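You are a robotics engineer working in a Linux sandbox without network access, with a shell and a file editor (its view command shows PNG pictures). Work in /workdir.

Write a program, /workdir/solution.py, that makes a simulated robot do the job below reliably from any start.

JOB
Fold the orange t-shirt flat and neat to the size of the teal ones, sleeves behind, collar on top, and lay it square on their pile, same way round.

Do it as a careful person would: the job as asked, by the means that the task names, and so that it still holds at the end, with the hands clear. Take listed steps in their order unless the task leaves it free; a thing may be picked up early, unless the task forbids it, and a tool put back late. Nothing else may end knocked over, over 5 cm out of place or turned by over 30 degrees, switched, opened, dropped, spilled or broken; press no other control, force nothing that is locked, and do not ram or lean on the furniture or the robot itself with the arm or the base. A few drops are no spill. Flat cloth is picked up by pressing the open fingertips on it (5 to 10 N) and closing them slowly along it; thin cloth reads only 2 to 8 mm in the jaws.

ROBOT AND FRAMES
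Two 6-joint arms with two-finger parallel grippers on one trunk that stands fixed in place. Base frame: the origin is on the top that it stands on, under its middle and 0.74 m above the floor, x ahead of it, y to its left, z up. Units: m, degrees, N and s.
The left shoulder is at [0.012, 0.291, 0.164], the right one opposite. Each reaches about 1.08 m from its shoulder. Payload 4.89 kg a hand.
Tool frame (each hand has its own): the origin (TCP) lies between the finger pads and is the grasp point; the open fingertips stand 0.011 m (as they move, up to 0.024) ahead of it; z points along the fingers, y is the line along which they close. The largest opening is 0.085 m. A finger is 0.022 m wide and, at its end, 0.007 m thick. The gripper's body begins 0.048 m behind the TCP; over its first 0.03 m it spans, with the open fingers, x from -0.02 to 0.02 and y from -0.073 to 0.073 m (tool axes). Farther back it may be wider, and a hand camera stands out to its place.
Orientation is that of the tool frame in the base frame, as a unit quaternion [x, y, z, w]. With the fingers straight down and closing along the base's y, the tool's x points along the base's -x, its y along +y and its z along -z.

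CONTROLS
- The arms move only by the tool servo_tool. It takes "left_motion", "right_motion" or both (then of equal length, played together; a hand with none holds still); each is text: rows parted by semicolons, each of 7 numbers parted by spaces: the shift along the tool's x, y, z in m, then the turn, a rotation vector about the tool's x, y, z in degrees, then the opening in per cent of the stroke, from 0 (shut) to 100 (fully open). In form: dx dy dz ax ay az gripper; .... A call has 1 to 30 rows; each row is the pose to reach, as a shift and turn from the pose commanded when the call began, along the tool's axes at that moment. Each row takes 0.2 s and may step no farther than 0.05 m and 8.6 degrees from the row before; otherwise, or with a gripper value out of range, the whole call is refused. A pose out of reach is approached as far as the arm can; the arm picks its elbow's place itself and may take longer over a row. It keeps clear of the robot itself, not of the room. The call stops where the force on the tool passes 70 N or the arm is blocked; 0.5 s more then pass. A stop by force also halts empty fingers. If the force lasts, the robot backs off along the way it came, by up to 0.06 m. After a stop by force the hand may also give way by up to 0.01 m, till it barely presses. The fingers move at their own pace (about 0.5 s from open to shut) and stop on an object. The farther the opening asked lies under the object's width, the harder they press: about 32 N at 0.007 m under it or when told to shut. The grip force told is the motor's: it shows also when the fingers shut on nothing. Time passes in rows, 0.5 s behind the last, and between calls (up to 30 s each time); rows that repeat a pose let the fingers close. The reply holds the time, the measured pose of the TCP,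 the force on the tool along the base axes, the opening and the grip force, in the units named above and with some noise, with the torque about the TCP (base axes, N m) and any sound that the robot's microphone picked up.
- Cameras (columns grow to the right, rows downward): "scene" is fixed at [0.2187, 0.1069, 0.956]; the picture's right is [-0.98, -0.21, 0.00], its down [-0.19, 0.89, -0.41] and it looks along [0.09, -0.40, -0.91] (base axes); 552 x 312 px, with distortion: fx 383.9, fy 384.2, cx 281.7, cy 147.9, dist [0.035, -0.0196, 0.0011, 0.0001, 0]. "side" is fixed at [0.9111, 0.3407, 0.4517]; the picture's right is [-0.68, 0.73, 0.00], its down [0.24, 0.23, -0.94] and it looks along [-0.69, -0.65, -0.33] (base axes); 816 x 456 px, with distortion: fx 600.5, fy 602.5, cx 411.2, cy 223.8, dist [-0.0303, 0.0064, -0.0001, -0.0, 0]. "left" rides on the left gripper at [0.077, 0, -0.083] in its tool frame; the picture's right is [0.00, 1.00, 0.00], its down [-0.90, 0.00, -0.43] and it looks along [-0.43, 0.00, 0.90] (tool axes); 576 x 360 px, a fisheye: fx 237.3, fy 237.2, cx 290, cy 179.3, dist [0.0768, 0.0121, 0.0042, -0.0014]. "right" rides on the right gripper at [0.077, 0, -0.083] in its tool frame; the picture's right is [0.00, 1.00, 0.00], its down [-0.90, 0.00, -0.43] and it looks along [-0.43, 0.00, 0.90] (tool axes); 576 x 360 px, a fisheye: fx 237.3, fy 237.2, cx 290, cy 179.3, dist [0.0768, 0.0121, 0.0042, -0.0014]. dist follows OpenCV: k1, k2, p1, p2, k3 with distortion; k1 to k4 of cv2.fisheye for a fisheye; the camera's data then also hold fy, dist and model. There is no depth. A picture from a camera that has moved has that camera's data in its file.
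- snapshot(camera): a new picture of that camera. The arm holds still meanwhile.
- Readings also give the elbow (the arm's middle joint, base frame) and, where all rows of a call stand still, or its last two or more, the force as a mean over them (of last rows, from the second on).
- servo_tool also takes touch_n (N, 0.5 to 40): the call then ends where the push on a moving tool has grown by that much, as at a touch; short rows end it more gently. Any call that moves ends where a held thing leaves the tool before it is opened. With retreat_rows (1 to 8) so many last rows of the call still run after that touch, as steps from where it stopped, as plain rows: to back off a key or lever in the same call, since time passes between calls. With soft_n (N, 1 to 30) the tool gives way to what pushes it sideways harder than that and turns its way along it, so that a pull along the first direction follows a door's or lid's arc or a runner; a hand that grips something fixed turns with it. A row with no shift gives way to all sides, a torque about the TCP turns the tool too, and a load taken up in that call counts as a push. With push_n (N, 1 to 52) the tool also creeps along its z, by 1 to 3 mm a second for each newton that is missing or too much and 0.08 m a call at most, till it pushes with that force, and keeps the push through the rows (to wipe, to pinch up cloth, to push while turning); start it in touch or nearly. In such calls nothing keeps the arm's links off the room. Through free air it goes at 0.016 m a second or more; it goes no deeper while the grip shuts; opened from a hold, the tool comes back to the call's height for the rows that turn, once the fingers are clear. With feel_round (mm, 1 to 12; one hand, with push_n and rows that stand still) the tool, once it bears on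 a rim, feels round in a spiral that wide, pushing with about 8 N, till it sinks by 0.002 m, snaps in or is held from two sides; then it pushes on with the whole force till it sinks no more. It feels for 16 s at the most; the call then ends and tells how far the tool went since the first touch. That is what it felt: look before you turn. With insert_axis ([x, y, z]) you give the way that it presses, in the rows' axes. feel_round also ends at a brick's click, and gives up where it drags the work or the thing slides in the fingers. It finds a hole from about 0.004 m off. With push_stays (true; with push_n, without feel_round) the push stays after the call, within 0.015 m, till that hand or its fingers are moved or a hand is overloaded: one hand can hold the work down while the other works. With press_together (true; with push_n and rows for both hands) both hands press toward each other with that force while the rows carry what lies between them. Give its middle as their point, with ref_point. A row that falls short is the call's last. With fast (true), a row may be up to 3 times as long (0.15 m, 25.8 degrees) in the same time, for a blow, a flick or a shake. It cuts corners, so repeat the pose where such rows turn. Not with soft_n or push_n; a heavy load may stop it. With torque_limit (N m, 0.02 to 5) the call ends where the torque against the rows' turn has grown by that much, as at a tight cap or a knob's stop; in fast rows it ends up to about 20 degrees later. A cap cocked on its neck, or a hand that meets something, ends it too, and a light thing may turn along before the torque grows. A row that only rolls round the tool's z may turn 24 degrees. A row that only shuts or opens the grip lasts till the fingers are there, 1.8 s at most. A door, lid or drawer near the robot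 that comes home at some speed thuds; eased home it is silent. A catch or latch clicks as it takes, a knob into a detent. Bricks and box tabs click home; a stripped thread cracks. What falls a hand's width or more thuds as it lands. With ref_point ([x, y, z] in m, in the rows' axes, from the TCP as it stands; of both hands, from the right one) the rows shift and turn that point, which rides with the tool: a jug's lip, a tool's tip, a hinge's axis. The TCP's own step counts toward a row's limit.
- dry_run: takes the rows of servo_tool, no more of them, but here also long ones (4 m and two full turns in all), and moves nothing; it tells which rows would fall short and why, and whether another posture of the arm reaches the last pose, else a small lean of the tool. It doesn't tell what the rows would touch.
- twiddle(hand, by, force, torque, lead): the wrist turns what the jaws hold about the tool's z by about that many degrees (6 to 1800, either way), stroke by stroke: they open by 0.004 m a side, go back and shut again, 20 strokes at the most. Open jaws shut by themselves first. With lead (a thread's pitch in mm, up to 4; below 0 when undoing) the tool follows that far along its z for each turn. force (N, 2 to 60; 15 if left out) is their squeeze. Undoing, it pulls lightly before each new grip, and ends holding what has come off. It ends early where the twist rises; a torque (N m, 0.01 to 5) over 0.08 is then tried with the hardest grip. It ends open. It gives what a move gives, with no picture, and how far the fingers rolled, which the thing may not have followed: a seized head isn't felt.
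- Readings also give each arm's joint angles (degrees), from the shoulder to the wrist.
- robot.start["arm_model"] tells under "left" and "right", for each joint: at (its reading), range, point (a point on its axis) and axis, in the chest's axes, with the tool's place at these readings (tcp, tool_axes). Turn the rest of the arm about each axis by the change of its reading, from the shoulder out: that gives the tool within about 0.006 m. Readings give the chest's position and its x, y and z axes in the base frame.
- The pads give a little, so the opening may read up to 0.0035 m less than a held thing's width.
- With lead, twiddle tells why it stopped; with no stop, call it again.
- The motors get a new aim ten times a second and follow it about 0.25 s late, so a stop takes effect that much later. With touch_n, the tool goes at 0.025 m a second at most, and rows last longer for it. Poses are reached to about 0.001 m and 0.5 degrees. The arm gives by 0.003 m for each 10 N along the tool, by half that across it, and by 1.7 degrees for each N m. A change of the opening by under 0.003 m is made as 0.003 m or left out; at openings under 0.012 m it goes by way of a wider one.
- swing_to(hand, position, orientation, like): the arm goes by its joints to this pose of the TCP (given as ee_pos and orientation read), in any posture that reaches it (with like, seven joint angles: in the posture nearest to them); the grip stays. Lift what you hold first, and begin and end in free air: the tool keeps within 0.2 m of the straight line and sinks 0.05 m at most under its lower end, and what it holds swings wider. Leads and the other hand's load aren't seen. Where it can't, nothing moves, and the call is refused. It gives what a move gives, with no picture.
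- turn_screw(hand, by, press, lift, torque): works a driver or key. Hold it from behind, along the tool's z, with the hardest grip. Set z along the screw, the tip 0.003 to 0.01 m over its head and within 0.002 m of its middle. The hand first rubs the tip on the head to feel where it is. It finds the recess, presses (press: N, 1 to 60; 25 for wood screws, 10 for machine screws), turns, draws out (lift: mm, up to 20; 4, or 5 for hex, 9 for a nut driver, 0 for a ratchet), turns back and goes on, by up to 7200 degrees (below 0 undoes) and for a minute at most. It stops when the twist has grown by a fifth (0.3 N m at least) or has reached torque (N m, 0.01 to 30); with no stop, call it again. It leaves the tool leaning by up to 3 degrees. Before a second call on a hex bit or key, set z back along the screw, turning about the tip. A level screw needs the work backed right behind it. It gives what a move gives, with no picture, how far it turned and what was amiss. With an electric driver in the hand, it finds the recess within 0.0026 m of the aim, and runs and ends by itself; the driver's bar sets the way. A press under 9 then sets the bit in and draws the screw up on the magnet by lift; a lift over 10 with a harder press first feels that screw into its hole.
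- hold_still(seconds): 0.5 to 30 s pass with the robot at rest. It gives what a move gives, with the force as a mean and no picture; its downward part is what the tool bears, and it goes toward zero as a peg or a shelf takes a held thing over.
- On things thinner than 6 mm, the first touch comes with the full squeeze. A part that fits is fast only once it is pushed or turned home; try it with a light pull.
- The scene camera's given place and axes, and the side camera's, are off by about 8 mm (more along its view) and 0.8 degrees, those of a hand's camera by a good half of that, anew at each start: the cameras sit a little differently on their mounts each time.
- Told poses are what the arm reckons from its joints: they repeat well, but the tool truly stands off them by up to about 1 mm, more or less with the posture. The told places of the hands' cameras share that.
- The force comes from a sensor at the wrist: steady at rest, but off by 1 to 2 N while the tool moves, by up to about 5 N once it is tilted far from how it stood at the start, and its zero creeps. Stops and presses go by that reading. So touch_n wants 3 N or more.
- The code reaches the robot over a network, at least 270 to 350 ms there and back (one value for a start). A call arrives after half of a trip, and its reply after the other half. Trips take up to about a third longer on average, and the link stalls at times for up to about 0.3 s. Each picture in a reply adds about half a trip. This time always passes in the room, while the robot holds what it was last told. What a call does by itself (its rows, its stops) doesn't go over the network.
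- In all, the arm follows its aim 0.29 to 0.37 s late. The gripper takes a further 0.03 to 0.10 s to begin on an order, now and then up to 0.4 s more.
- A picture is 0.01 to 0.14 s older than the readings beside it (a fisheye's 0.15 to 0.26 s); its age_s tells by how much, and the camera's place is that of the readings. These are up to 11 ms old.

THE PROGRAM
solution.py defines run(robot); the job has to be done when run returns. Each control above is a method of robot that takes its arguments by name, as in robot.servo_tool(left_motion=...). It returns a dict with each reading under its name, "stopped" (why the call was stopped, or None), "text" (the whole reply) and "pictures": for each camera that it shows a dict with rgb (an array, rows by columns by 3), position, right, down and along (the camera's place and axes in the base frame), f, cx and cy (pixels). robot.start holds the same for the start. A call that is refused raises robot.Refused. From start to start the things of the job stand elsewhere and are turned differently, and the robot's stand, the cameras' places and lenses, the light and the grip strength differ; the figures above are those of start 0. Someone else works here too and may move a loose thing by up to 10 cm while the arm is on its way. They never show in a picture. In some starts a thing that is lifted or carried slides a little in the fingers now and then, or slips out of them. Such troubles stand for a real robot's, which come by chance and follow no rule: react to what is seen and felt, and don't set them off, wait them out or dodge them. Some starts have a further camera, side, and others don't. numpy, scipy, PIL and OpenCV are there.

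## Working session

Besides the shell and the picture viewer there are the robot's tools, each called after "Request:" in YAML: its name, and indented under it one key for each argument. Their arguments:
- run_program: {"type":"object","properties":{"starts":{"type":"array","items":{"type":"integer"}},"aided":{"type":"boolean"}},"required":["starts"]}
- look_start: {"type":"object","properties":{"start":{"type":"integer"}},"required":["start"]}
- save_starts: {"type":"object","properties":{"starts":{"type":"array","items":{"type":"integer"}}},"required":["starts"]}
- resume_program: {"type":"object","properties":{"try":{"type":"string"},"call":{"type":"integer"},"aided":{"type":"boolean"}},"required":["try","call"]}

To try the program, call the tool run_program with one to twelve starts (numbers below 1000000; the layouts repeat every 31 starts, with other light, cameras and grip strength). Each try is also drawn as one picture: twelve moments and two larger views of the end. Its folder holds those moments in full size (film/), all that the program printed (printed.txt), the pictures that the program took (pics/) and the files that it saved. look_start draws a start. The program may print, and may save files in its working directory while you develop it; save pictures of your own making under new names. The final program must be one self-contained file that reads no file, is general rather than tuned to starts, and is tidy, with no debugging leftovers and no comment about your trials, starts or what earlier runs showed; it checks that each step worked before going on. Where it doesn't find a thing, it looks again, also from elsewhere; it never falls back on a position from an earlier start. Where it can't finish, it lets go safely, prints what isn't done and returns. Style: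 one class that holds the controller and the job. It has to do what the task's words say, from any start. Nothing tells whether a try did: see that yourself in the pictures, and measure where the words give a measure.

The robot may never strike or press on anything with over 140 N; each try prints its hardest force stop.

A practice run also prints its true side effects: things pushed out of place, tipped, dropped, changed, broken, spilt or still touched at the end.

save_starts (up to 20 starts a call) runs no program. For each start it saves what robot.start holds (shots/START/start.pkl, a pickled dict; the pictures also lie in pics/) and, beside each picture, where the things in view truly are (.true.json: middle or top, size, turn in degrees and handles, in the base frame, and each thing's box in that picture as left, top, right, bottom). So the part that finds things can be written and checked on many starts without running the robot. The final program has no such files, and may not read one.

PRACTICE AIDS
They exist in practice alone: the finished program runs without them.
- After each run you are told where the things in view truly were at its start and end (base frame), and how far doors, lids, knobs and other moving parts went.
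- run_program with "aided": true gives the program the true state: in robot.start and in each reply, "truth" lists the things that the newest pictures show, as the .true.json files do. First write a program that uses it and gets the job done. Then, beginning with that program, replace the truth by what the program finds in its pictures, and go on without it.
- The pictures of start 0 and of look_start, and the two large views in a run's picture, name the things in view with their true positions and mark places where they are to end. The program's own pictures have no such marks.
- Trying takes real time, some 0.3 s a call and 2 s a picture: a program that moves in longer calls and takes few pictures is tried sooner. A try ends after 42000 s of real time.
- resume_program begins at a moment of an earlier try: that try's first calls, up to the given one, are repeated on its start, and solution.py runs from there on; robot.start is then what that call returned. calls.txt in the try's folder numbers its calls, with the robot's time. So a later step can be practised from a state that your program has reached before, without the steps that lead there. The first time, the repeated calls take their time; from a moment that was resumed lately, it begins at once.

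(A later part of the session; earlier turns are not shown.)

```bash
cd /workdir && sed -n 420,840p dev/main.py; cat dev/exp_base.py; cat dev/meas.py; cat dev/piles.py | head -50
```

```text
                    usable &= (rays * outward).sum(axis=1) > 0
                error = 0.0015 + 0.01 * np.linalg.norm(rays[:, :2], axis=1)
                weights.append(usable * np.linalg.norm(rays, axis=1) / view['f'] / error)
            steps = least_squares(misfit, steps, args=(weights,), diff_step=0.005, max_nfev=20).x
        return adopt(steps)

    def agreement(self, shape, colour, known):
        """Overlap of the shape with the patches of colour that touch it, from 0 to 1."""
        inside = self.silhouette(shape) > 0
        if (inside & known).sum() < 0.45 * inside.sum():
            return 0.0
        parts = label((colour > 0.5) & known)[0]
        patches = binary_fill_holes(np.isin(parts, parts[inside & (parts > 0)]) | (inside & ~known))
        return (patches & inside & known).sum() / ((patches | inside) & known).sum()

    def distance(self, shape, other):
        return np.linalg.norm(self.outline(shape) - self.outline(other), axis=1).max()

    def track(self, shape, free, views, colour, any_way):
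        """Finds the shape in the views: where it was, or else anywhere on the table."""
        cover, known = self.plan_view(views, colour, shape['z'])
        known &= self.on_table()
        near = self.fit(shape, free, views, colour)
        found = (self.agreement(near, cover, known), near)
        if found[0] < 0.9 or any_way:
            angles = shape['angle'] + (np.arange(0, 360, 6) if any_way else np.arange(-48, 49, 6))
            anywhere = self.fit(self.search(shape, cover, known, angles), free, views, colour)
            found = max(found, (self.agreement(anywhere, cover, known), anywhere), key=lambda f: f[0])
        return found

    def collar_mark(self, shape, views):
        """How much darker the collar's seams are than the cloth about them, in the nearest view."""
        view = min(views, key=lambda v: np.linalg.norm(v['position'] - self.place(shape, -0.1, 0)))
        along, across = np.meshgrid(np.arange(-0.075, -0.025, 0.002), np.arange(-0.04, 0.04, 0.002))
        patch = self.sample(dict(view, green=np.float32(view['rgb'][..., 1])), 'green',
                            self.place(shape, along, across))
        detail = cv2.GaussianBlur(patch, (0, 0), 1.2) - cv2.GaussianBlur(patch, (0, 0), 4)
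        return detail.std() / (patch.mean() + 1)

    def find_pile(self, views, whole=False):
        """Updates the pile from the views; with whole also its size, height and collar end."""
        first = self.pile is None
        free = ('x', 'y', 'angle')
        guess = dict(dict.fromkeys(self.CUTS, 0.09), x=0.4, y=0.0, z=0.031, angle=0, scale=1, length=0.22)
        match, pile = self.track(self.pile or guess, free, views, 'teal', first)
        if match < 0.65:
            return False
        if first or self.distance(pile, self.pile) > 0.015:
            self.pile_views = []
        self.pile_views = views + self.pile_views[:4]
        self.pile = self.fit(pile, free, self.pile_views, 'teal')
        if whole:
            x, y, _ = self.place(self.pile, -self.pile['length'], 0)
            ways = [self.pile, dict(self.pile, x=x, y=y, angle=self.pile['angle'] + 180)]
            pile = max(ways, key=lambda way: self.collar_mark(way, views))
            pile = self.fit(dict(pile, z=guess['z']), free + self.CUTS + ('length', 'z'), self.pile_views, 'teal')
            self.pile = self.squared(pile)
        return True

    def squared(self, shape):
        """The shape with its axis along the middle between its sides, and these made parallel."""
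        plus_hem, plus_top, minus_hem, minus_top = (shape[name] for name in self.CUTS)
        x, y, _ = self.place(shape, 0.0, (plus_top - minus_top) / 2)
        skew = np.degrees((plus_top - minus_top - plus_hem + minus_hem) / 2 / shape['length'])
        half = (plus_hem + plus_top + minus_hem + minus_top) / 4
        return dict(shape, x=x, y=y, angle=shape['angle'] + skew, **dict.fromkeys(self.CUTS, half))

    def model(self, stage):
        """The shape that the shirt has at a stage, lying where it was seen last."""
        shape = dict(self.shirt or dict(x=0.3, y=0.0, angle=0.0, scale=1.0))
        shape.update(dict.fromkeys(self.CUTS, 1.0), length=-self.PATTERN[0, 0] * shape['scale'], z=0.004)
        for name in self.STAGES[stage]:
            shape[name] = self.pile[name]
            shape['z'] += 0.001
        return shape

    def find_shirt(self, views, stage):
        """Updates the shirt from the views, if they show it at this stage."""
        first, known_stage = self.shirt is None, stage == self.stage
        free = ('x', 'y', 'angle') + self.STAGES[stage]
        match, shirt = self.track(self.shirt if known_stage else self.model(stage), free, views, 'orange', first)
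        if stage == 'strip':
            shirt = self.squared(shirt)
        if match < 0.86 or any(abs(shirt[name] - self.pile[name]) > 0.04 for name in self.STAGES[stage]):
            return False
        if not known_stage or self.distance(shirt, self.shirt) > (0.025 if stage == 'open' else 0.012):
            self.shirt_views = []
        self.shirt_views = views + self.shirt_views[:4]
        if stage == 'open':
            shirt = self.fit(dict(shirt, length=1.0), free + ('scale',), self.shirt_views, 'orange', True)
            shirt['length'] = -self.PATTERN[0, 0] * shirt['scale']
        else:
            shirt = self.fit(shirt, free, self.shirt_views, 'orange')
        self.shirt, self.stage = shirt, stage
        return True

    def lookouts(self):
        """Poses from which the hands' cameras see the table, one after the other."""
        for x, left, right, z in ((0.4, 0.22, -0.22, 0.3), (0.44, 0.42, -0.42, 0.3), (0.45, 0.12, -0.12, 0.36),
                                  (0.45, 0.5, 0.0, 0.34), (0.45, 0.0, -0.5, 0.34)):
            yield self.pose([(x, left), (x, right)], z, opening=100)

    def survey(self):
        """Finds the table's edge, the pile and the open shirt."""
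        first_views = self.look()
        for pose in self.lookouts():
            self.move(pose)
            views = self.look()
            if self.ahead == self.AHEAD:
                self.find_table_edge(views)
            if self.shirt is None and self.find_shirt(views, 'open'):
                self.shirt_views += first_views
            if self.pile is None:
                self.find_pile(views)
            if self.shirt and self.pile:
                return self.study_pile()
        raise RuntimeError('the pile was not found' if self.shirt else 'no open shirt was found')

    def view_pile(self):
        """Views of the pile, with the nearer hand's camera above it."""
        middle = self.place(self.pile, -self.pile['length'] / 2, 0.0)
        near = int(middle[1] < 0)
        places = np.array([(0.42, middle[1] - SIDES[near] * 0.42)] * 2)
        places[near] = max(middle[0], 0.36), middle[1] - SIDES[near] * 0.025
        self.move(self.pose(places, 0.26, opening=100))
        return self.look()

    def study_pile(self):
        """Measures the pile from straight above, searching for it if it has gone."""
        lookouts = self.lookouts()
        for _ in range(6):
            before = self.pile
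            if self.find_pile(self.view_pile()):
                if self.distance(before, self.pile) < 0.04 and self.find_pile(self.pile_views[:2], whole=True):
                    return
            else:
                self.move(next(lookouts, self.now()))
                self.find_pile(self.look())
        raise RuntimeError('the pile was not found')

    # ---------------------------------------------------------------- handling the cloth

    def pinch(self, grip, opening, force, refine=True):
        """Pinches the shirt with both hands at grip(), after a last look from just above.

        Without refine that look only tells whether the shirt still lies where it did.
        """
        for _ in range(5):
            aim = grip()
            hover = self.shifted(aim, 0.08 * UP, 100)
            above = hover.copy()
            above[:, 2] = np.maximum(self.now()[:, 2] - 0.08, hover[:, 2])
            self.move(above, hover)
            if not self.find_shirt(self.look(), self.stage):
                raise RuntimeError('the shirt no longer lies as it did')
            if np.abs(grip() - aim)[:, :2].max() < 0.02:
                break
        aim = self.shifted(grip() if refine else aim, 0, opening)
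        self.move(self.shifted(aim, 0.04 * UP), self.shifted(aim, 0.01 * UP), aim, end_level=True)
        closing = [opening] * 3 + list(np.linspace(opening, 0, round(opening / 6)))
        self.servo(np.array([self.shifted(self.now(), 0, step) for step in closing]), push_n=force)
        self.check_free()
        self.check_hold()
        self.way_back = [self.shifted(self.now(), 0.003 * UP)]

    def check_hold(self, least=ONE_LAYER):
        if min(self.reading[name + '_grip_width'] for name in HANDS) < least:
            raise RuntimeError('a hand holds too little cloth')

    def carry(self, *waypoints, step=0.03, paired=False):
        self.move(*waypoints, step=step, paired=paired)
        self.check_hold()

    def release(self, opening, away):
        """Opens the jaws a little and draws them off the fold by these shifts."""
        self.way_back = []
        here = self.shifted(self.now(), 0.003 * UP, opening)
        self.move(here, here, *[self.shifted(here, shift) for shift in away], step=0.03)

    def let_go(self):
        """Takes what the hands hold back to the table the way it came, opens them and lifts them."""
        way_back, self.way_back = self.way_back, []
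        with suppress(*self.troubles):
            self.play(self.subdivide(way_back, 0.048))
        with suppress(*self.troubles):
            here = self.shifted(self.now(), 0.004 * UP, self.openings.clip(50))
            clear = self.shifted(here, np.outer((0.16 - here[:, 2]).clip(0), UP))
            self.play(self.subdivide([here, here, here, clear], 0.03))

    def far_side(self):
        return 1 if self.heading(self.shirt['angle'] + 90)[0] > 0 else -1

    def line_grip(self, at_hem, at_top):
        """The hands on a line along the shirt, given by its distances across at the two ends."""
        shirt = self.shirt
        shoulder = np.interp(abs(at_top) / shirt['scale'], *self.PATTERN[7:3:-1].T[::-1]) * shirt['scale']
        ends = self.place(shirt, np.array([self.INSET - shirt['length'], shoulder - self.INSET]),
                          np.array([at_hem, at_top]))
        return self.pose(ends[np.argsort(-ends[:, 1])], 0.029, yaw=shirt['angle'] % 180)

    def look_along(self):
        """Lifts the hands from the ends of the shirt to where they see all of it."""
        self.move(self.pose(self.now()[:, :2] * [0, 1] + (0.37, 0), 0.2, opening=100))

    def fold_far_side(self):
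        """Tucks the far side behind, and draws the shirt square to where both arms reach it."""
        half, side = self.pile['plus_top'] + self.SIDE_BEND, self.far_side()
        self.pinch(lambda: self.line_grip(side * half, side * half), 45, 7)
        held = self.now()
        flap = self.PATTERN[:, 1].max() * self.shirt['scale'] - half
        apart = np.linalg.norm(held[0, :2] - held[1, :2])
        middle = held[:, 1].mean().clip(-0.08, 0.08)
        pile, room = self.outline(self.pile)[:, 1], apart / 2 + 0.055
        middle = min(middle, pile.min() - room) if pile.mean() > middle else max(middle, pile.max() + room)
        line = min(0.485, np.polyval(self.table_edge, middle) - 0.03)
        ends = np.column_stack([(line, line), middle + SIDES * apart / 2])
        self.carry(self.shifted(held, 0.035 * UP - 0.015 * X),
                   self.pose(ends - (flap + 0.085, 0), flap + 0.04, tilt=30),
                   self.pose(ends - (0.035, 0), 0.032, tilt=27),
                   self.pose(ends, 0.029, tilt=27))
        angle = 90 * np.sign(self.heading(self.shirt['angle'])[1])
        self.shirt.update(x=line - half, y=middle + np.sign(angle) * (apart / 2 + 0.04), angle=angle)
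        self.release(22, [0.008 * UP + 0.022 * X, 0.06 * UP + 0.02 * X])
        self.look_along()
        return 'plus side folded' if side > 0 else 'minus side folded'

    def fold_near_side(self):
        """Tucks the near side behind: the cloth is raised about the far fold and laid back.

        It rises in an arc, so that its flap passes over the far sleeve without pushing that up.
        The hand at the hem leans more and comes down sooner, as its flap has no sleeve.
        """
        side = self.far_side()
        if (self.stage == 'plus side folded') != (side > 0):
            raise RuntimeError('the shirt is folded on the wrong side')
        fold, width = 'plus' if side > 0 else 'minus', 2 * (self.pile['plus_top'] + self.SIDE_BEND)
        self.pinch(lambda: self.line_grip(side * (self.shirt[fold + '_hem'] - width),
                                          side * (self.shirt[fold + '_top'] - width)), 45, 7)
        held, far = self.now(), self.heading(self.shirt['angle'] + 90 * side)
        at_hem = SIDES * self.heading(self.shirt['angle'])[1] < 0
        leaning = held.copy()
        leaning[:, TILT] = np.where(at_hem, -45, -20)
        top = (width - 0.018) * UP
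        self.carry(self.shifted(held, 0.01 * far + 0.04 * UP),
                   self.shifted((held + leaning) / 2, 0.05 * far + 0.11 * UP),
                   self.shifted(leaning, 0.11 * far + top - 0.012 * UP),
                   self.shifted(leaning, width * far + top),
                   self.shifted(leaning, (width - 0.015) * far + top),
                   self.shifted(leaning, 0.09 * far + np.outer(np.where(at_hem, 0.05, 0.088), UP)),
                   self.shifted(leaning, 0.018 * far + 0.008 * UP),
                   self.shifted(leaning, 0.003 * far + 0.004 * UP))
        self.release(22, [0.005 * UP - 0.02 * far, 0.06 * UP - 0.02 * far])
        self.look_along()
        return 'strip'

    def across(self, middle, z, yaw, tilt=0.0, spread=TAUT, gather=1.0):
        """The hands side by side about a middle, as they hold the strip.

        Their wrists lean apart, and both away from the arm that stands near the pile, which turns
        that arm's shoulder out of the way of the hanging cloth.
        """
        places = middle + np.outer(SIDES, (self.GRIP + spread) * self.heading(yaw))
        splays = self.SPLAYS + gather * np.array(self.GATHER)
        return self.pose(places, z, yaw, tilt, splays if self.pile['y'] > 0 else splays[::-1])

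    def backed_out(self, pose):
        return self.shifted(pose, [self.rotation(hand, pose[hand]).apply(-0.055 * UP) for hand in (0, 1)])

    def shoulder_gap(self, pose):
        """How far the arms' shoulders, at this pose, stay from a strip that hangs at the collar end."""
        edge = self.place(self.pile, 0.0, np.linspace(-1, 1, 9) * self.pile['plus_top'])
        cloth = np.vstack([edge + z * UP for z in np.linspace(0, 0.2, 9)])
        arms = [self.skeleton(hand, pose[hand, None])[:2] for hand in (0, 1)]
        return min(self.gap(centres[0, :17], radii[:17], cloth, np.zeros(1)) for centres, radii in arms)

    def laying_way(self):
        """How far from its collar to hold the strip, and the poses that then lay it on the pile.

        A positive lead has the fingers point back along the cloth. The collar end touches down with
        as little lead as keeps the arms out of its way. The less lead they allow at the other end,
        the sooner and the higher they stop, as the cloth then curves out from the fingers.
        """
        pile, length = self.pile, self.pile['length']
        yaw = (pile['angle'] + 90) % 180
        sense = -np.sign(self.heading(yaw - 90) @ self.heading(pile['angle']))
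        off_centre = -0.003 * np.sign(pile['y']) * self.heading(yaw)

        def at(on, over, lead, gather=1.0):
            middle = self.place(pile, -on, 0.0) + off_centre
            return self.across(middle, pile['z'] + 0.011 + over, yaw, sense * lead, gather=gather)

        def start(lead):
            on = 0.0075 + 0.00038 * lead
            return np.array([at(on, length + 0.042, lead), at(on + 0.004, length - 0.001, lead)])

        def upper_half(lead):
            return length + self.END_BEND + 0.00028 * min(lead, 0)

        def end(lead):
            return at(upper_half(lead) - 0.039 + 0.00054 * lead, 0.054 - 0.00033 * lead, lead, gather=0.25)

        def fits(lead):
            return self.least_slack(start(lead)) >= 0 and self.shoulder_gap(start(lead)[1]) > 0.03

        def room(lead):
            return min(0, self.least_slack(np.array([end(lead), self.backed_out(end(lead))])))

        first = next(filter(fits, range(15, 45, 5)), 45) if sense > 0 else 0
        last = max(range(45, -56, -5), key=room)
        halfway = at(length / 2 - 0.01, length / 2 + 0.019, (first + max(last, 0)) / 2)
        return upper_half(last), [*start(first), halfway, end(last)]

    def hang_over_pile(self):
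        """Carries the hanging strip to the pile's collar end, and after the pile if that has moved."""
        for _ in range(4):
            before, here, start = self.pile, self.now(), self.laying_way()[1][0]
            via = start[:, :3].mean(axis=0) * [0, 0.7, 1] + 0.39 * X
            turning = zip(np.linspace(here[:, :3].mean(axis=0), via, 9),
                          np.linspace(here[0, YAW], start[0, YAW], 9))
            self.carry(*[self.across(place, via[2], yaw) for place, yaw in turning][1:], start,
                       step=0.035, paired=True)
            if not self.find_pile(self.look()):
                self.carry(self.across(via, via[2], start[0, YAW]), paired=True)
                self.find_pile(self.look())
            elif self.distance(before, self.pile) < 0.02:
                return
        raise RuntimeError('the pile was lost from view')

    def plan_laying(self):
        """The rows that lay the hanging strip down; they stop a little short where room is lacking."""
        _, (_, *way, end) = self.laying_way()
        for short in np.outer((0, 0.012, 0.024, 0.036), self.heading(self.pile['angle']) + 0.7 * UP):
            with suppress(RuntimeError):
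                return self.plan(*way, self.shifted(end, short), step=0.03, paired=True)
        raise RuntimeError('the arms have no room over the pile')

    def lay_on_pile(self):
        """Lifts the strip across its middle and lays it on the pile, the hem half below."""
        self.study_pile()
        upper_half, way = self.laying_way()

        def grip():
            strip = self.squared(self.shirt)
            yaw = (self.pile['angle'] + 90) % 180 + self.wrapped(strip['angle'] - self.pile['angle'])
            return self.across(self.place(strip, -upper_half, 0.0), 0.036, yaw, spread=0, gather=0)

        self.move(self.shifted(grip(), 0.17 * UP + np.outer(SIDES, 0.1 * Y), 100))
        self.pinch(grip, 65, 9, refine=False)
        self.check_hold(self.TWO_LAYERS)
        middle, yaw = self.now()[:, :3].mean(axis=0), self.now()[0, YAW]
        self.carry(self.across(middle, 0.1, yaw, gather=0), self.across(middle, way[0][0, 2], yaw), paired=True)
        self.hang_over_pile()
        self.play(self.plan_laying())
        self.stage, self.way_back = 'laid', []
        here = self.shifted(self.now(), 0, 28)
        self.move(here, here, here, self.backed_out(here), step=0.03, paired=True)
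        self.move(self.shifted(self.now(), 0.07 * UP + np.outer(SIDES, 0.04 * self.heading(here[0, YAW])), 100))

    # ---------------------------------------------------------------- the job

    def recognise(self, expected):
        """Looks at the shirt, also from elsewhere, till it shows the expected stage or another."""
        for pose in (None, *self.lookouts()):
            if pose is not None:
                self.move(pose)
            views = self.look()
            if any(self.find_shirt(views, stage) for stage in dict.fromkeys((expected, *self.STAGES))):
                return
        raise RuntimeError('the shirt does not lie smooth')

    def packet_overhang(self):
        """How far the orange reaches past the pile at its collar, its fold and its two sides."""
        pile = self.pile
        cover, known = self.plan_view(self.view_pile(), 'orange', pile['z'] + 0.032)
        parts = label((cover > 0.5) & known & self.on_table())[0]
        cells = self.grid[np.isin(parts, parts[(self.silhouette(pile) > 0) & (parts > 0)])]
        if not len(cells):
            raise RuntimeError('it is not seen there')
        ways = np.array([self.heading(pile['angle'] + turn)[:2] for turn in (0, 180, 90, 270)]).T
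        return (cells @ ways).max(axis=0) - (self.outline(pile)[:, :2] @ ways).max(axis=0)

    def check_packet(self):
        """Checks from above that the folded shirt has the pile's size and lies within its edges."""
        overhang = self.packet_overhang()
        for what, off in (('an edge', overhang), ('its size', overhang.reshape(2, 2).sum(axis=1))):
            if np.abs(off).max() > self.TOLERANCE:
                raise RuntimeError(f'{what} is off by {np.abs(off).max():.3f} m')

    def fold(self):
        """Takes the step that the shirt's stage calls for, and takes it again if it fails."""
        steps = {'open': self.fold_far_side, 'plus side folded': self.fold_near_side,
                 'minus side folded': self.fold_near_side, 'strip': self.lay_on_pile}
        for _ in range(self.ATTEMPTS):
            try:
                expected = steps[self.stage]()
            except self.troubles as trouble:
                print(f'A step failed: {trouble}')
                self.let_go()
                expected = self.stage
            if self.stage == 'laid':
                return
            self.recognise(expected)
        raise RuntimeError('the steps keep failing')

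    def do_job(self):
        try:
            self.survey()
            self.fold()
            self.check_packet()
        except self.troubles as trouble:
            self.let_go()
            rest = 'does not lie neatly' if self.stage == 'laid' else 'is not folded and laid'
            print(f'Not done: the shirt {rest} on the pile, as {trouble}.')
        else:
            print('The shirt lies folded on the pile.')


def run(robot):
    ShirtFolder(robot).do_job()

class Exp(ShirtFolder):
    def __init__(s,robot):
        st=robot.start; st.setdefault('arm_model',{h:dict(point=[[0.06,k*0.42,0.0]]) for h,k in zip(HANDS,SIDES)}); st.setdefault('chest position',[0,0,0.164])
        super().__init__(robot); s.openings=np.zeros(2); s.ahead=9; s.f=open('log.txt','w')
    def say(s,*a): print(*a,file=s.f,flush=True)
    def probe(s,tag,cam='side'):
        r=s.robot.snapshot(camera=cam); T=[t for t in r['truth'] if 'orange' in t['name']]
        if not T: return s.say(tag,'unseen')
        T=T[0]; p=s.now(); m=p[:,:3].mean(0); v=s.heading(p[0,YAW]); u=s.heading(p[0,YAW]-90)
        rel=lambda q:'(%4.0f %4.0f %4.0f)'%tuple(1000*(np.array(q)-m)@k for k in (u,v,UP))
        s.say('%-10s t%.1f'%(tag,s.reading['t']),'hem',*map(rel,T['own_corners'][:2]),'slv',*map(rel,T['own_corners'][2:]),'neck',rel(T['neck']),'w',[s.reading[h+'_grip_width'] for h in HANDS])
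import sys,re,os; sys.path.insert(0,'dev')
from cam import *
from piles import PILES
from scipy.ndimage import label,binary_fill_holes
# meas.py RUN : packet outline (mm) in the true pile frame, from the last picture above it; sheet in dev/a.png
ims=[]; res=0.001; H=0.16; A_=[]
D=sorted(glob.glob(f'runs/{sys.argv[1]}_start*'),key=lambda d:int(d.split('start')[1]))
for d in D:
    n=int(d.split('start')[1]); x,y,yaw=PILES[n%31]; a=np.radians(yaw+90); u=np.array([np.cos(a),np.sin(a),0]); v=np.cross([0,0,1],u); c=np.array([x,y,0.061])
    p=load(sorted(glob.glob(d+'/pics/*_'+('left' if y>0 else 'right')+'.png'))[-1])
    g=np.arange(H,-H,-res); A,B=np.meshgrid(g,g,indexing='ij'); P=c+A[...,None]*u+B[...,None]*v; P[...,2]=np.interp(A,[-0.1,0.06,0.11],[0.063,0.06,0.047])
    U,V=project(p,P); im=cv2.remap(p['rgb'],U.astype(np.float32),V.astype(np.float32),cv2.INTER_CUBIC)
    f=cv2.GaussianBlur(im.astype(np.float32),(0,0),1)+2; f/=f.sum(-1,keepdims=True); w=f[...,0]-f[...,2]; rim=np.median(np.r_[w[:15].ravel(),w[:,:15].ravel()]); core=np.median(w[90:150,120:200])
    m=(w>rim+0.42*(core-rim))|((f[...,1]>0.42)&(f[...,2]<0.25)); m[200:250,95:225]=1
    m|=(im.min(-1)>1.12*np.median(im[265:300,40:280].min(-1)))&(np.abs(B)<0.075)&(A<-0.07)&(A>-0.108)
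    m=cv2.morphologyEx(m.astype(np.uint8),cv2.MORPH_OPEN,np.ones((3,3))); L=label(m)[0]; m=binary_fill_holes(L==L[150,160])
    pts=np.c_[A[m],B[m]]*1000; hull=cv2.convexHull(pts.astype(np.float32)); (cu,cv_),(l,w_),an=cv2.minAreaRect(hull)
    if abs((an+90)%180-90)>45: l,w_,an=w_,l,an-90
    an=(an+90)%180-90; W=lambda a0:np.ptp(pts[np.abs(pts[:,0]-a0)<3,1])
    row=[pts[:,0].min(),pts[:,0].max(),pts[:,1].min(),pts[:,1].max(),l,w_,an,W(-65),W(0),W(60),100*m.sum()/(l*w_)]
    t=open(d+'/log.txt').read() if os.path.exists(d+'/log.txt') else ''; va=re.search(r'variant \d+ (.*)',t); R=re.search(r'RESULT \S+ top (\S+).*neck \[(\S+), (\S+)\]',t); ro=re.search(r'CHOSEN (.*)',t)
    print('%6d L%-2d u %4.0f %3.0f v %4.0f %3.0f size %3.0fx%3.0f an %2.0f W %3.0f %3.0f %3.0f fill %2.0f'%(n,n%31,*row),*(['z%.0f neck %.0f %.0f'%tuple(1000*float(k) for k in R.groups())] if R else []),ro[1] if ro else '',re.sub("[{}' ]",'',va[1]) if va else ''); A_.append(row)
    im=np.uint8(np.clip(im*(205/np.percentile(im[90:150,120:200,0],50)),0,255))
    cv2.rectangle(im,(int((H-0.0945)/res),int((H-0.1145)/res)),(int((H+0.0945)/res),int((H+0.1145)/res)),(0,0,255),1)
    cv2.putText(im,str(n),(22,32),0,0.55,(255,255,0),2); ims.append(im[15:-15,20:-20])
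print('mean',np.round(np.mean(A_,0)))
cols=min(4,len(ims))
while len(ims)%cols: ims.append(ims[0]*0)
cv2.imwrite('dev/a.png',np.vstack([np.hstack(ims[i:i+cols]) for i in range(0,len(ims),cols)])[...,::-1])
PILES={0:(0.276,0.313,104),1:(0.366,0.353,64),2:(0.275,-0.342,-61),3:(0.386,0.345,83),4:(0.309,-0.362,-110),5:(0.303,0.432,77),6:(0.282,-0.329,-75),7:(0.424,0.332,106),8:(0.284,0.284,88),9:(0.329,0.274,114),10:(0.372,0.305,112),11:(0.346,0.378,79),12:(0.356,0.303,80),13:(0.406,0.34,76),14:(0.289,0.316,62),15:(0.305,0.378,108),16:(0.348,0.378,116),17:(0.307,0.355,69),18:(0.396,0.45,109),19:(0.269,0.324,91)}
```

Request:
resume_program:
  try: "026_start119975"
  call: 26
  aided: true

```text
start 119975: the program ran to its end; ended at 65 s after 7 calls; force stops 0; side effects: rainbow tee is still touched; picture: runs/027_start119975/film.png
truly, at the start (base frame, m): orange t-shirt middle [0.322, 0.004, 0.002], its own corners (two of the hem, then the upper outer ends) [[0.497, 0.229, 0.002], [0.164, 0.242, 0.002], [0.065, -0.1, 0.002], [0.568, -0.118, 0.002]], the middle of its top edge [0.314, -0.199, 0.002], 100% lying open; folded teal t-shirt middle [0.303, 0.432, 0.031], turned 77.0 degrees; folded teal t-shirt middle [0.307, 0.442, 0.01], turned 74.0 degrees
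truly, at the end (base frame, m): orange t-shirt middle [0.483, 0.001, 0.084], its own corners (two of the hem, then the upper outer ends) [[0.427, 0.236, 0.002], [0.494, 0.226, 0.126], [0.484, -0.12, 0.031], [0.333, -0.107, 0.002]], the middle of its top edge [0.509, -0.197, 0.098], 37% lying open; folded teal t-shirt middle [0.303, 0.432, 0.031], turned 77.0 degrees; folded teal t-shirt middle [0.307, 0.442, 0.01], turned 74.0 degrees
```

```bash
cd /workdir && cat runs/027_start119975/log.txt; echo; grep -n "" runs/026_start119975/log.txt | sed -n 25,80p | cut -c1-260
```

```text
start 52.7 [0.0071, 0.0037] [3.1, 26.0] [[0.305, 0.209, 0.027], [0.307, -0.177, 0.027]] [[0.5, 0.1, 5.1], [0.2, 0.4, 2.7]] None
wait 54.2 [0.0071, 0.0037] [2.8, 25.8] [[0.305, 0.209, 0.027], [0.307, -0.178, 0.027]] [[0.8, -0.3, 6.5], [0.2, 0.2, 2.7]] None
3mm 56.4 [0.004, 0.0037] [26.0, 26.2] [[0.305, 0.208, 0.028], [0.306, -0.177, 0.028]] [[0.1, -0.1, 1.9], [-0.7, 0.2, 0.3]] None
8mm 57.9 [0.004, 0.0037] [25.9, 25.5] [[0.303, 0.21, 0.034], [0.306, -0.177, 0.035]] [[0.3, -0.2, -0.3], [0.2, -0.5, -0.7]] None
0 59.7 [0.004, 0.0037] [25.5, 25.9] [[0.335, 0.208, 0.103], [0.337, -0.176, 0.103]] [[-0.9, -0.4, -0.7], [0.4, -0.2, -0.1]] None
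4 61.5 [0.0037, 0.0037] [25.6, 25.8] [[0.385, 0.21, 0.16], [0.387, -0.177, 0.162]] [[-2.0, -0.9, -1.8], [-0.3, 0.3, 0.2]] None
8 63.4 [0.0037, 0.0037] [25.8, 25.2] [[0.468, 0.208, 0.193], [0.469, -0.177, 0.194]] [[-2.2, -1.2, -1.6], [-0.2, -0.2, 0.3]] None
12 64.6 [0.0037, 0.0037] [25.8, 25.6] [[0.493, 0.208, 0.198], [0.496, -0.176, 0.198]] [[-2.1, -1.2, -1.7], [-0.6, 0.4, 0.1]] None

25:  t36.2 release [[0.504, 0.211, 0.089, 90.039, 26.991, -0.509], [0.504, -0.174, 0.089, -89.933, 27.228, -0.067]] w [0.0189, 0.0183] F [[1.1, 0.2, 1.5], [-0.6, -0.1, -1.1]]
26:  t38.2 look_along [[0.37, 0.211, 0.2, 90.162, 0.081, 0.243], [0.369, -0.173, 0.2, -90.081, 0.081, -0.243]] w [0.0853, 0.0853] F [[0.3, 0.0, 0.2], [0.1, -0.7, 0.0]]
27:LOOK
28:   match orange 5 0.984
29:SHIRT plus side folded {'x': 0.398, 'y': -0.218, 'angle': -89.74, 'scale': 1.001, 'plus_hem': 0.092, 'plus_top': 0.092, 'minus_hem': 1.0, 'minus_top': 1.0, 'length': 0.447, 'z': 0.006} neck [ 0.398 -0.204]
30:TRUE {'name': 'orange t-shirt', 'centre': [0.365, -0.001, 0.004], 'corners': [[0.23, 0.23, 0.002], [0.145, -0.117, 0.002], [0.486, -0.191, 0.009], [0.485, 0.227, 0.014]], 'top_z': 0.019, 'own_corners': [[0.423, 0.231, 0.002], [0.23, 0.23, 0.002], [0.145, -0
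31:  t41.4 pinch [[0.303, 0.21, 0.109, 90.162, 0.162, 0.162], [0.305, -0.177, 0.109, -89.595, 0.08, 0.243]] w [0.0853, 0.0853] F [[0.0, -0.5, 0.8], [-0.5, -0.1, 0.3]]
32:LOOK
33:   match orange 5 0.976
34:SHIRT plus side folded {'x': 0.398, 'y': -0.218, 'angle': -89.828, 'scale': 1.001, 'plus_hem': 0.092, 'plus_top': 0.093, 'minus_hem': 1.0, 'minus_top': 1.0, 'length': 0.447, 'z': 0.006} neck [ 0.397 -0.204]
35:TRUE {'name': 'orange t-shirt', 'centre': [0.365, -0.001, 0.004], 'corners': [[0.23, 0.23, 0.002], [0.145, -0.117, 0.002], [0.486, -0.191, 0.009], [0.485, 0.227, 0.014]], 'top_z': 0.019, 'own_corners': [[0.423, 0.231, 0.002], [0.23, 0.23, 0.002], [0.145, -0
36:  t44.5 pinch [[0.304, 0.209, 0.029, 90.162, -0.081, -0.243], [0.306, -0.178, 0.029, -89.837, -0.324, -0.163]] w [0.0384, 0.0384] F [[0.2, 0.2, 0.3], [0.2, -0.2, 0.3]]
37:  t52.7 pinch [[0.304, 0.209, 0.027, 90.162, -0.405, 0.082], [0.307, -0.177, 0.027, -89.837, -0.324, -0.325]] w [0.0071, 0.0037] F [[0.5, 0.1, 5.1], [0.2, 0.4, 2.7]]
38:  t56.1 carry [[0.327, 0.209, 0.087, 90.158, -7.052, -0.071], [0.33, -0.177, 0.087, -89.827, -2.997, -0.41]] w [0.0, 0.0037] F [[-0.7, -0.2, 0.1], [0.0, -0.3, 0.1]]
39:TROUBLE Traceback (most recent call last):
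40:  File "solution.py", line 814, in fold
41:    expected = steps[self.stage]()
42:  File "solution.py", line 663, in fold_near_side
43:    self.carry(self.shifted(held, 0.01 * far + 0.04 * UP),
44:    ~~~~~~~~~~^^^^^^^^^^^^^^^^^^^^^^^^^^^^^^^^^^^^^^^^^^^^
45:               self.shifted((held + leaning) / 2, 0.05 * far + 0.11 * UP),
46:               ^^^^^^^^^^^^^^^^^^^^^^^^^^^^^^^^^^^^^^^^^^^^^^^^^^^^^^^^^^^
47:    ...<4 lines>...
48:               self.shifted(leaning, 0.018 * far + 0.008 * UP),
49:               ^^^^^^^^^^^^^^^^^^^^^^^^^^^^^^^^^^^^^^^^^^^^^^^^
50:               self.shifted(leaning, 0.003 * far + 0.004 * UP))
51:               ^^^^^^^^^^^^^^^^^^^^^^^^^^^^^^^^^^^^^^^^^^^^^^^^
52:  File "solution.py", line 590, in carry
53:    self.move(*waypoints, step=step, paired=paired)
54:    ~~~~~~~~~^^^^^^^^^^^^^^^^^^^^^^^^^^^^^^^^^^^^^^
55:  File "solution.py", line 246, in move
56:    self.play(self.plan(*waypoints, **options))
57:    ~~~~~~~~~^^^^^^^^^^^^^^^^^^^^^^^^^^^^^^^^^^
58:  File "solution.py", line 240, in play
59:    self.check_free()
60:    ~~~~~~~~~~~~~~~^^
61:  File "solution.py", line 230, in check_free
62:    raise RuntimeError(self.reading['stopped'])
63:RuntimeError: stopped in row 4 (left hand): the held thing left the tool; the commanded pose is now the measured one
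64:
65:  t57.9 let_go [[0.304, 0.209, 0.03, 90.162, -0.243, 0.081], [0.307, -0.177, 0.032, -89.837, -0.405, -0.244]] w [0.0, 0.0037] F [[-0.1, -0.3, 0.5], [0.2, -0.2, 2.6]]
66:  t60.5 let_go [[0.303, 0.209, 0.159, 90.163, -0.405, 0.244], [0.306, -0.177, 0.16, -89.837, -0.486, -0.163]] w [0.0425, 0.0425] F [[-0.6, 0.5, -0.1], [0.2, -0.7, -0.2]]
67:LOOK
68:   match orange 5 0.934
69:   match orange 3 0.615
70:   match orange 5 0.800
71:   match orange 7 0.869
72:SHIRT strip {'x': 0.422, 'y': -0.222, 'angle': -83.701, 'scale': 1.001, 'plus_hem': 0.104, 'plus_top': 0.058, 'minus_hem': 0.161, 'minus_top': 0.142, 'length': 0.447, 'z': 0.008} neck [ 0.42  -0.208]
73:TRUE {'name': 'orange t-shirt', 'centre': [0.367, -0.01, 0.006], 'corners': [[0.216, 0.197, 0.012], [0.204, -0.158, 0.003], [0.472, -0.192, 0.01], [0.47, 0.227, 0.004]], 'top_z': 0.029, 'own_corners': [[0.415, 0.226, 0.002], [0.216, 0.197, 0.012], [0.214, -
74:  t65.5 view_pile [[0.36, 0.406, 0.261, 90.081, 0.081, -0.243], [0.421, 0.013, 0.259, -89.838, 0.0, -0.324]] w [0.0853, 0.0853] F [[0.2, -0.6, 0.7], [-0.4, -1.1, -1.0]]
75:LOOK
76:   match teal 3 0.941
77:   match teal 3 0.941
78:PILEFIT [0.304 0.432 0.028] 166.4 w0.186 l0.224 {'name': 'folded teal t-shirt', 'centre': [0.303, 0.432, 0.031], 'size': [0.189, 0.229, 0.021], 'yaw': 77.0, 'tilt': 0, 'foot_top_z': [0.021, 0.042]}
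79:  t72.9 lay_on_pile [[0.318, 0.107, 0.207, 184.466, -0.222, -2.744], [0.404, -0.086, 0.206, 4.806, -0.222, 30.038]] w [0.0853, 0.0853] F [[0.7, 0.1, 1.0], [-0.4, 0.3, 0.0]]
80:  t75.0 pinch [[0.318, 0.007, 0.117, 184.471, -0.011, -3.211], [0.404, 0.015, 0.116, 4.252, -0.077, 30.155]] w [0.0853, 0.0853] F [[0.0, -0.2, 0.8], [-0.9, -0.2, -0.2]]
```

View /workdir/runs/027_start119975/film.png

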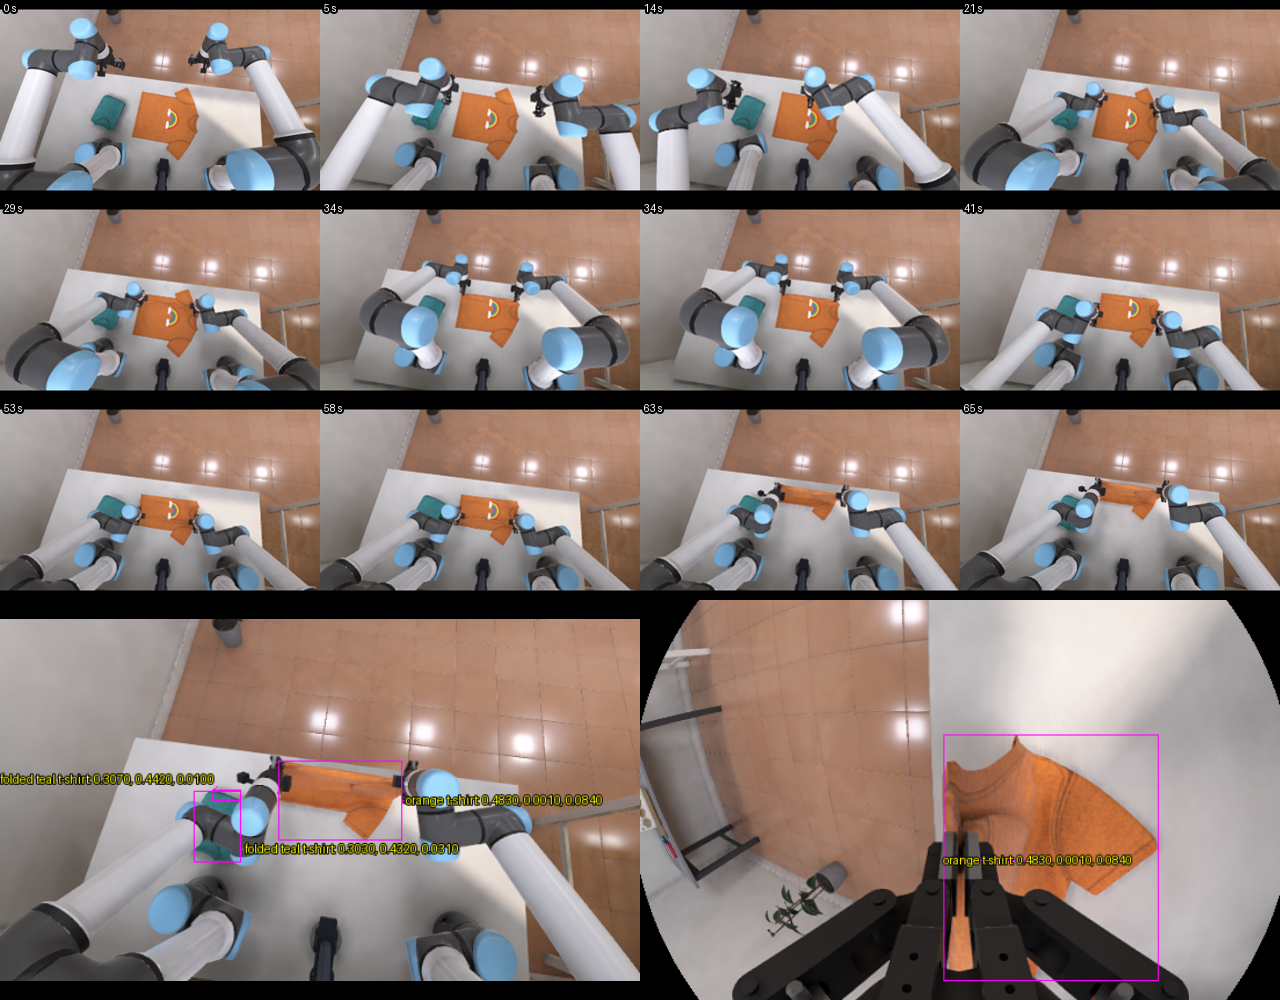

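```bash
cd /workdir && ls runs/026_start119975; sed -n 20,32p runs/026_start119975/calls.txt | cut -c1-400; cat dev/w2.py; cat dev/mock2.py; cat dev/lay.py
```

```text
calls.txt
film
film.png
log.txt
pics
printed.txt
solution.py
20 38.6 s snapshot
21 39.1 s snapshot
22 41.4 s servo_tool
23 41.8 s snapshot
24 42.4 s snapshot
25 44.5 s servo_tool
26 52.7 s servo_tool
27 56.1 s servo_tool
28 57.9 s servo_tool
29 60.5 s servo_tool
30 61.1 s snapshot
31 61.7 s snapshot
32 65.5 s servo_tool
import sys,re,glob,ast,numpy as np
for run in sys.argv[1:]:
    for d in sorted(glob.glob(f'runs/{run}_start*'),key=lambda d:int(d.split('start')[1])):
        A=open(d+'/log.txt').read().split('\n'); K=[i for i,l in enumerate(A) if ' pinch ' in l and l.startswith('  t')]; k=K[-1]
        T=ast.literal_eval([l for l in A[:k] if l.startswith('TRUE')][-1][5:]); P=np.array(ast.literal_eval(re.search(r'\[\[.*?\]\]',A[k])[0])); w=ast.literal_eval(re.search(r' w (\[.*?\])',A[k])[1]); w1=ast.literal_eval(re.search(r' w (\[.*?\])',A[k+1])[1])
        c=np.array(T['corners']); oc=np.array(T['own_corners']); h=c[np.argsort(np.abs(c[:,1]-oc[0,1]))]; hem=h[:2][np.argsort(h[:2,0])]; top=h[2:][np.argsort(h[2:,0])]
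        o=np.argsort(P[:,0]); e=[np.interp(P[o[j],1],*zip(*sorted([(hem[j,1],hem[j,0]),(top[j,1],top[j,0])]))) for j in (0,1)]
        print(run,d.split('start')[1].rjust(6),'near/far edge dist %2.0f %2.0f'%(1000*(P[o[0],0]-e[0]),1000*(e[1]-P[o[1],0])),'from neck %3.0f'%(1000*abs(P[o[1],1]-T['neck'][1])),'z',np.round(1000*P[o,2]),'w %.1f %.1f > %.1f %.1f'%(*(1000*np.array(w)[o]),*(1000*np.array(w1)[o])),'yaw %.0f'%P[0,3],'splay',np.round(P[o,5]))
# synthetic robot + renderer for main.py
import sys,time,pickle,json,traceback; sys.path.insert(0,'dev')
from main import *
from t1 import truth0,frame0
class Mock:
    class Refused(Exception): pass
    def __init__(s,n,pile=None):
        s.start=pickle.load(open(f'shots/{n}/start.pkl','rb')); s.st=dict(s.start); s.calls=0; s.snaps=0; s.F=ShirtFolder(s); s.pinches=0; s.hold=False; s.log=[]
        o,u,v=frame0(n); t=o+0.447*u; s.shirt=dict(x=t[0],y=t[1],z=0.004,angle=np.degrees(np.arctan2(u[1],u[0])),scale=1,length=1,**dict.fromkeys(s.F.CUTS,1.0))
        from piles import PILES; q=pile or PILES[n]; T=dict(centre=[q[0],q[1],0.031],yaw=q[2]); a=T['yaw']+90; c=np.array(T['centre'])+0.11*s.F.heading(a); s.rev=c[1]<0
        s.pile=dict(x=c[0],y=c[1],z=0.031,angle=a,scale=1,length=0.221,**dict.fromkeys(s.F.CUTS,0.09)); s.rays={}
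    def servo_tool(s,**kw):
        s.calls+=1
        for h in HANDS:
            rows=np.array([[float(x) for x in r.split()] for r in kw[h+'_motion'].split(';')]); assert len(rows)<=30
            prev=np.zeros(7)
            for r in rows:
                assert np.linalg.norm(r[:3]-prev[:3])<=0.05,r; assert np.degrees((Rotation.from_rotvec(prev[3:6],degrees=True).inv()*Rotation.from_rotvec(r[3:6],degrees=True)).magnitude())<=8.6; prev=r
            R=Rotation.from_quat(s.st[h+'_orientation']); s.st[h+'_ee_pos']=np.array(s.st[h+'_ee_pos'])+R.apply(r[:3]); s.st[h+'_orientation']=list((R*Rotation.from_rotvec(r[3:6],degrees=True)).as_quat()); s.st[h+'_grip_width']=max(r[6]*0.00085,0.0062)
        s.st['t']+=0.2*len(rows)+0.9; P=np.array([s.st[h+'_ee_pos'] for h in HANDS])
        if 'push_n' in kw:
            s.pinches+=1; s.hold=True; F=s.F; rel=P-F.place(s.shirt,0.,0.); s.al=rel@F.heading(s.shirt['angle']); s.ac=rel@F.heading(s.shirt['angle']+90); s.log.append(np.round(np.c_[s.al,s.ac],3).tolist())
            for h in HANDS: s.st[h+'_ee_pos'][2]-=0.008
        elif s.hold and r[6]>10:
            s.hold=False; side='plus' if s.ac[0]>0 else 'minus'
            if s.pinches<3: s.shirt.update({side+'_hem':abs(s.ac[s.al.argmin()]),side+'_top':abs(s.ac[s.al.argmax()])},length=0.447)
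            if s.pinches==1:
                a=90*np.sign(s.F.heading(s.shirt['angle'])[1]); k=s.al.argmax(); s.shirt.update(angle=a,x=P[k,0]-0.02-abs(s.ac[k]),y=P[k,1]-np.sign(a)*s.al[k])
            if s.pinches==3: s.shirt=dict(s.pile,z=0.06)
        return dict(s.st)
    def snapshot(s,camera):
        p=dict(s.start['pictures'][camera]); R=Rotation.from_quat(s.st[camera+'_orientation'])
        p['position']=s.st[camera+'_ee_pos']+R.apply([0.077,0,-0.083]); ax=R.apply([[0,1,0],[-0.902,0,-0.431],[-0.431,0,0.902]]); p['right'],p['down'],p['along']=ax; s.snaps+=1
        v=dict(p,hand=0,axes=ax); im=np.full(p['rgb'].shape,150,np.uint8)
        def poly(P,c):
            a,b,_=s.F.project(v,P); cv2.fillPoly(im,[np.int32(np.c_[a,b]*8)],c,cv2.LINE_AA,3)
        rect=lambda x0,x1,y0,y1:np.vstack([np.linspace(a,b,60) for a,b in zip(*(lambda q:(q,np.roll(q,-1,0)))(np.array([(x0,y0,0),(x1,y0,0),(x1,y1,0),(x0,y1,0)])))])
        if not s.rev: poly(rect(0.6,1.5,-1.2,1.2),(150,110,90))
        poly(s.F.outline(s.pile),(30,140,140)); poly(s.F.place(s.pile,np.array([-.045,-.05,-.05,-.045]),np.array([-.03,-.03,.03,.03])),(15,90,90))
        if not s.hold: poly(s.F.outline(s.shirt),(200,100,40))
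        p['rgb']=im; return dict(s.st,pictures={camera:p})
class F(ShirtFolder):
    def why(s,rows):
        out=[]
        for hand in (0,1):
            c,r,st=s.skeleton(hand,rows[:,hand]); mast=np.linspace((0.0, 0.0, 0.05), (-0.2, 0.0, 0.9), 18)
            room=dict(reach=0.8-st,behind=(c[...,0]-r).min(-1)-s.BEHIND,ahead=s.ahead-(c[...,0]+r).max(-1),own=s.gap(c[:,:17],r[:17],c[:,-21:],r[-21:])-0.05,mast=s.gap(c,r,mast,np.full(18,.025))-.025,other=s.gap(c,r,s.skeleton(1-hand,rows[:,1-hand])[0],r)-0.036)
            out+=[(round(float(v.min()),3),k,hand,int(v.argmin()),len(rows),np.round(rows[v.argmin(),hand,:6],2).tolist()) for k,v in room.items()]
        return min(out)
    def lean_clear(s,rows,*a):
        r=super().lean_clear(rows,*a)
        if s.least_slack(r)<-0.001: print('   ',[f.name for f in traceback.extract_stack()[-4:-3]],s.why(r))
        return r
    def play(s,rows,**o):
        if len(rows) and s.robot.hold and s.robot.pinches==3 and rows[-1,0,2]<0.15 and rows[0,0,2]>0.2: print('  lay',[np.round(rows[k,:,4:6]).astype(int).tolist() for k in (0,len(rows)//2,-1)],end=' ')
        super().play(rows,**o)
if __name__=='__main__':
    for n in map(int,sys.argv[1:]):
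        m=Mock(n); f=F(m); t=time.time()
        try: f.do_job(); e='ok'
        except RuntimeError as x: e=str(x)+str([q.name for q in traceback.extract_tb(x.__traceback__)])
        print(n,e,'t %.0f calls %d snaps %d cpu %.0f'%(m.st['t'],m.calls,m.snaps,time.time()-t))
LAY={0: [0.293, -0.129], 1: [0.23, -0.081], 2: [0.271, 0.061], 3: [0.264, -0.083], 4: [0.307, 0.047], 5: [0.322, 0.004], 6: [0.23, 0.081], 7: [0.27, -0.126], 8: [0.272, -0.075], 9: [0.284, -0.086], 10: [0.247, -0.108], 11: [0.233, -0.059], 12: [0.233, -0.099], 13: [0.248, -0.065], 14: [0.319, -0.108], 15: [0.317, -0.014], 16: [0.237, -0.069], 17: [0.236, -0.086], 18: [0.296, 0.041], 19: [0.234, -0.113]}
```

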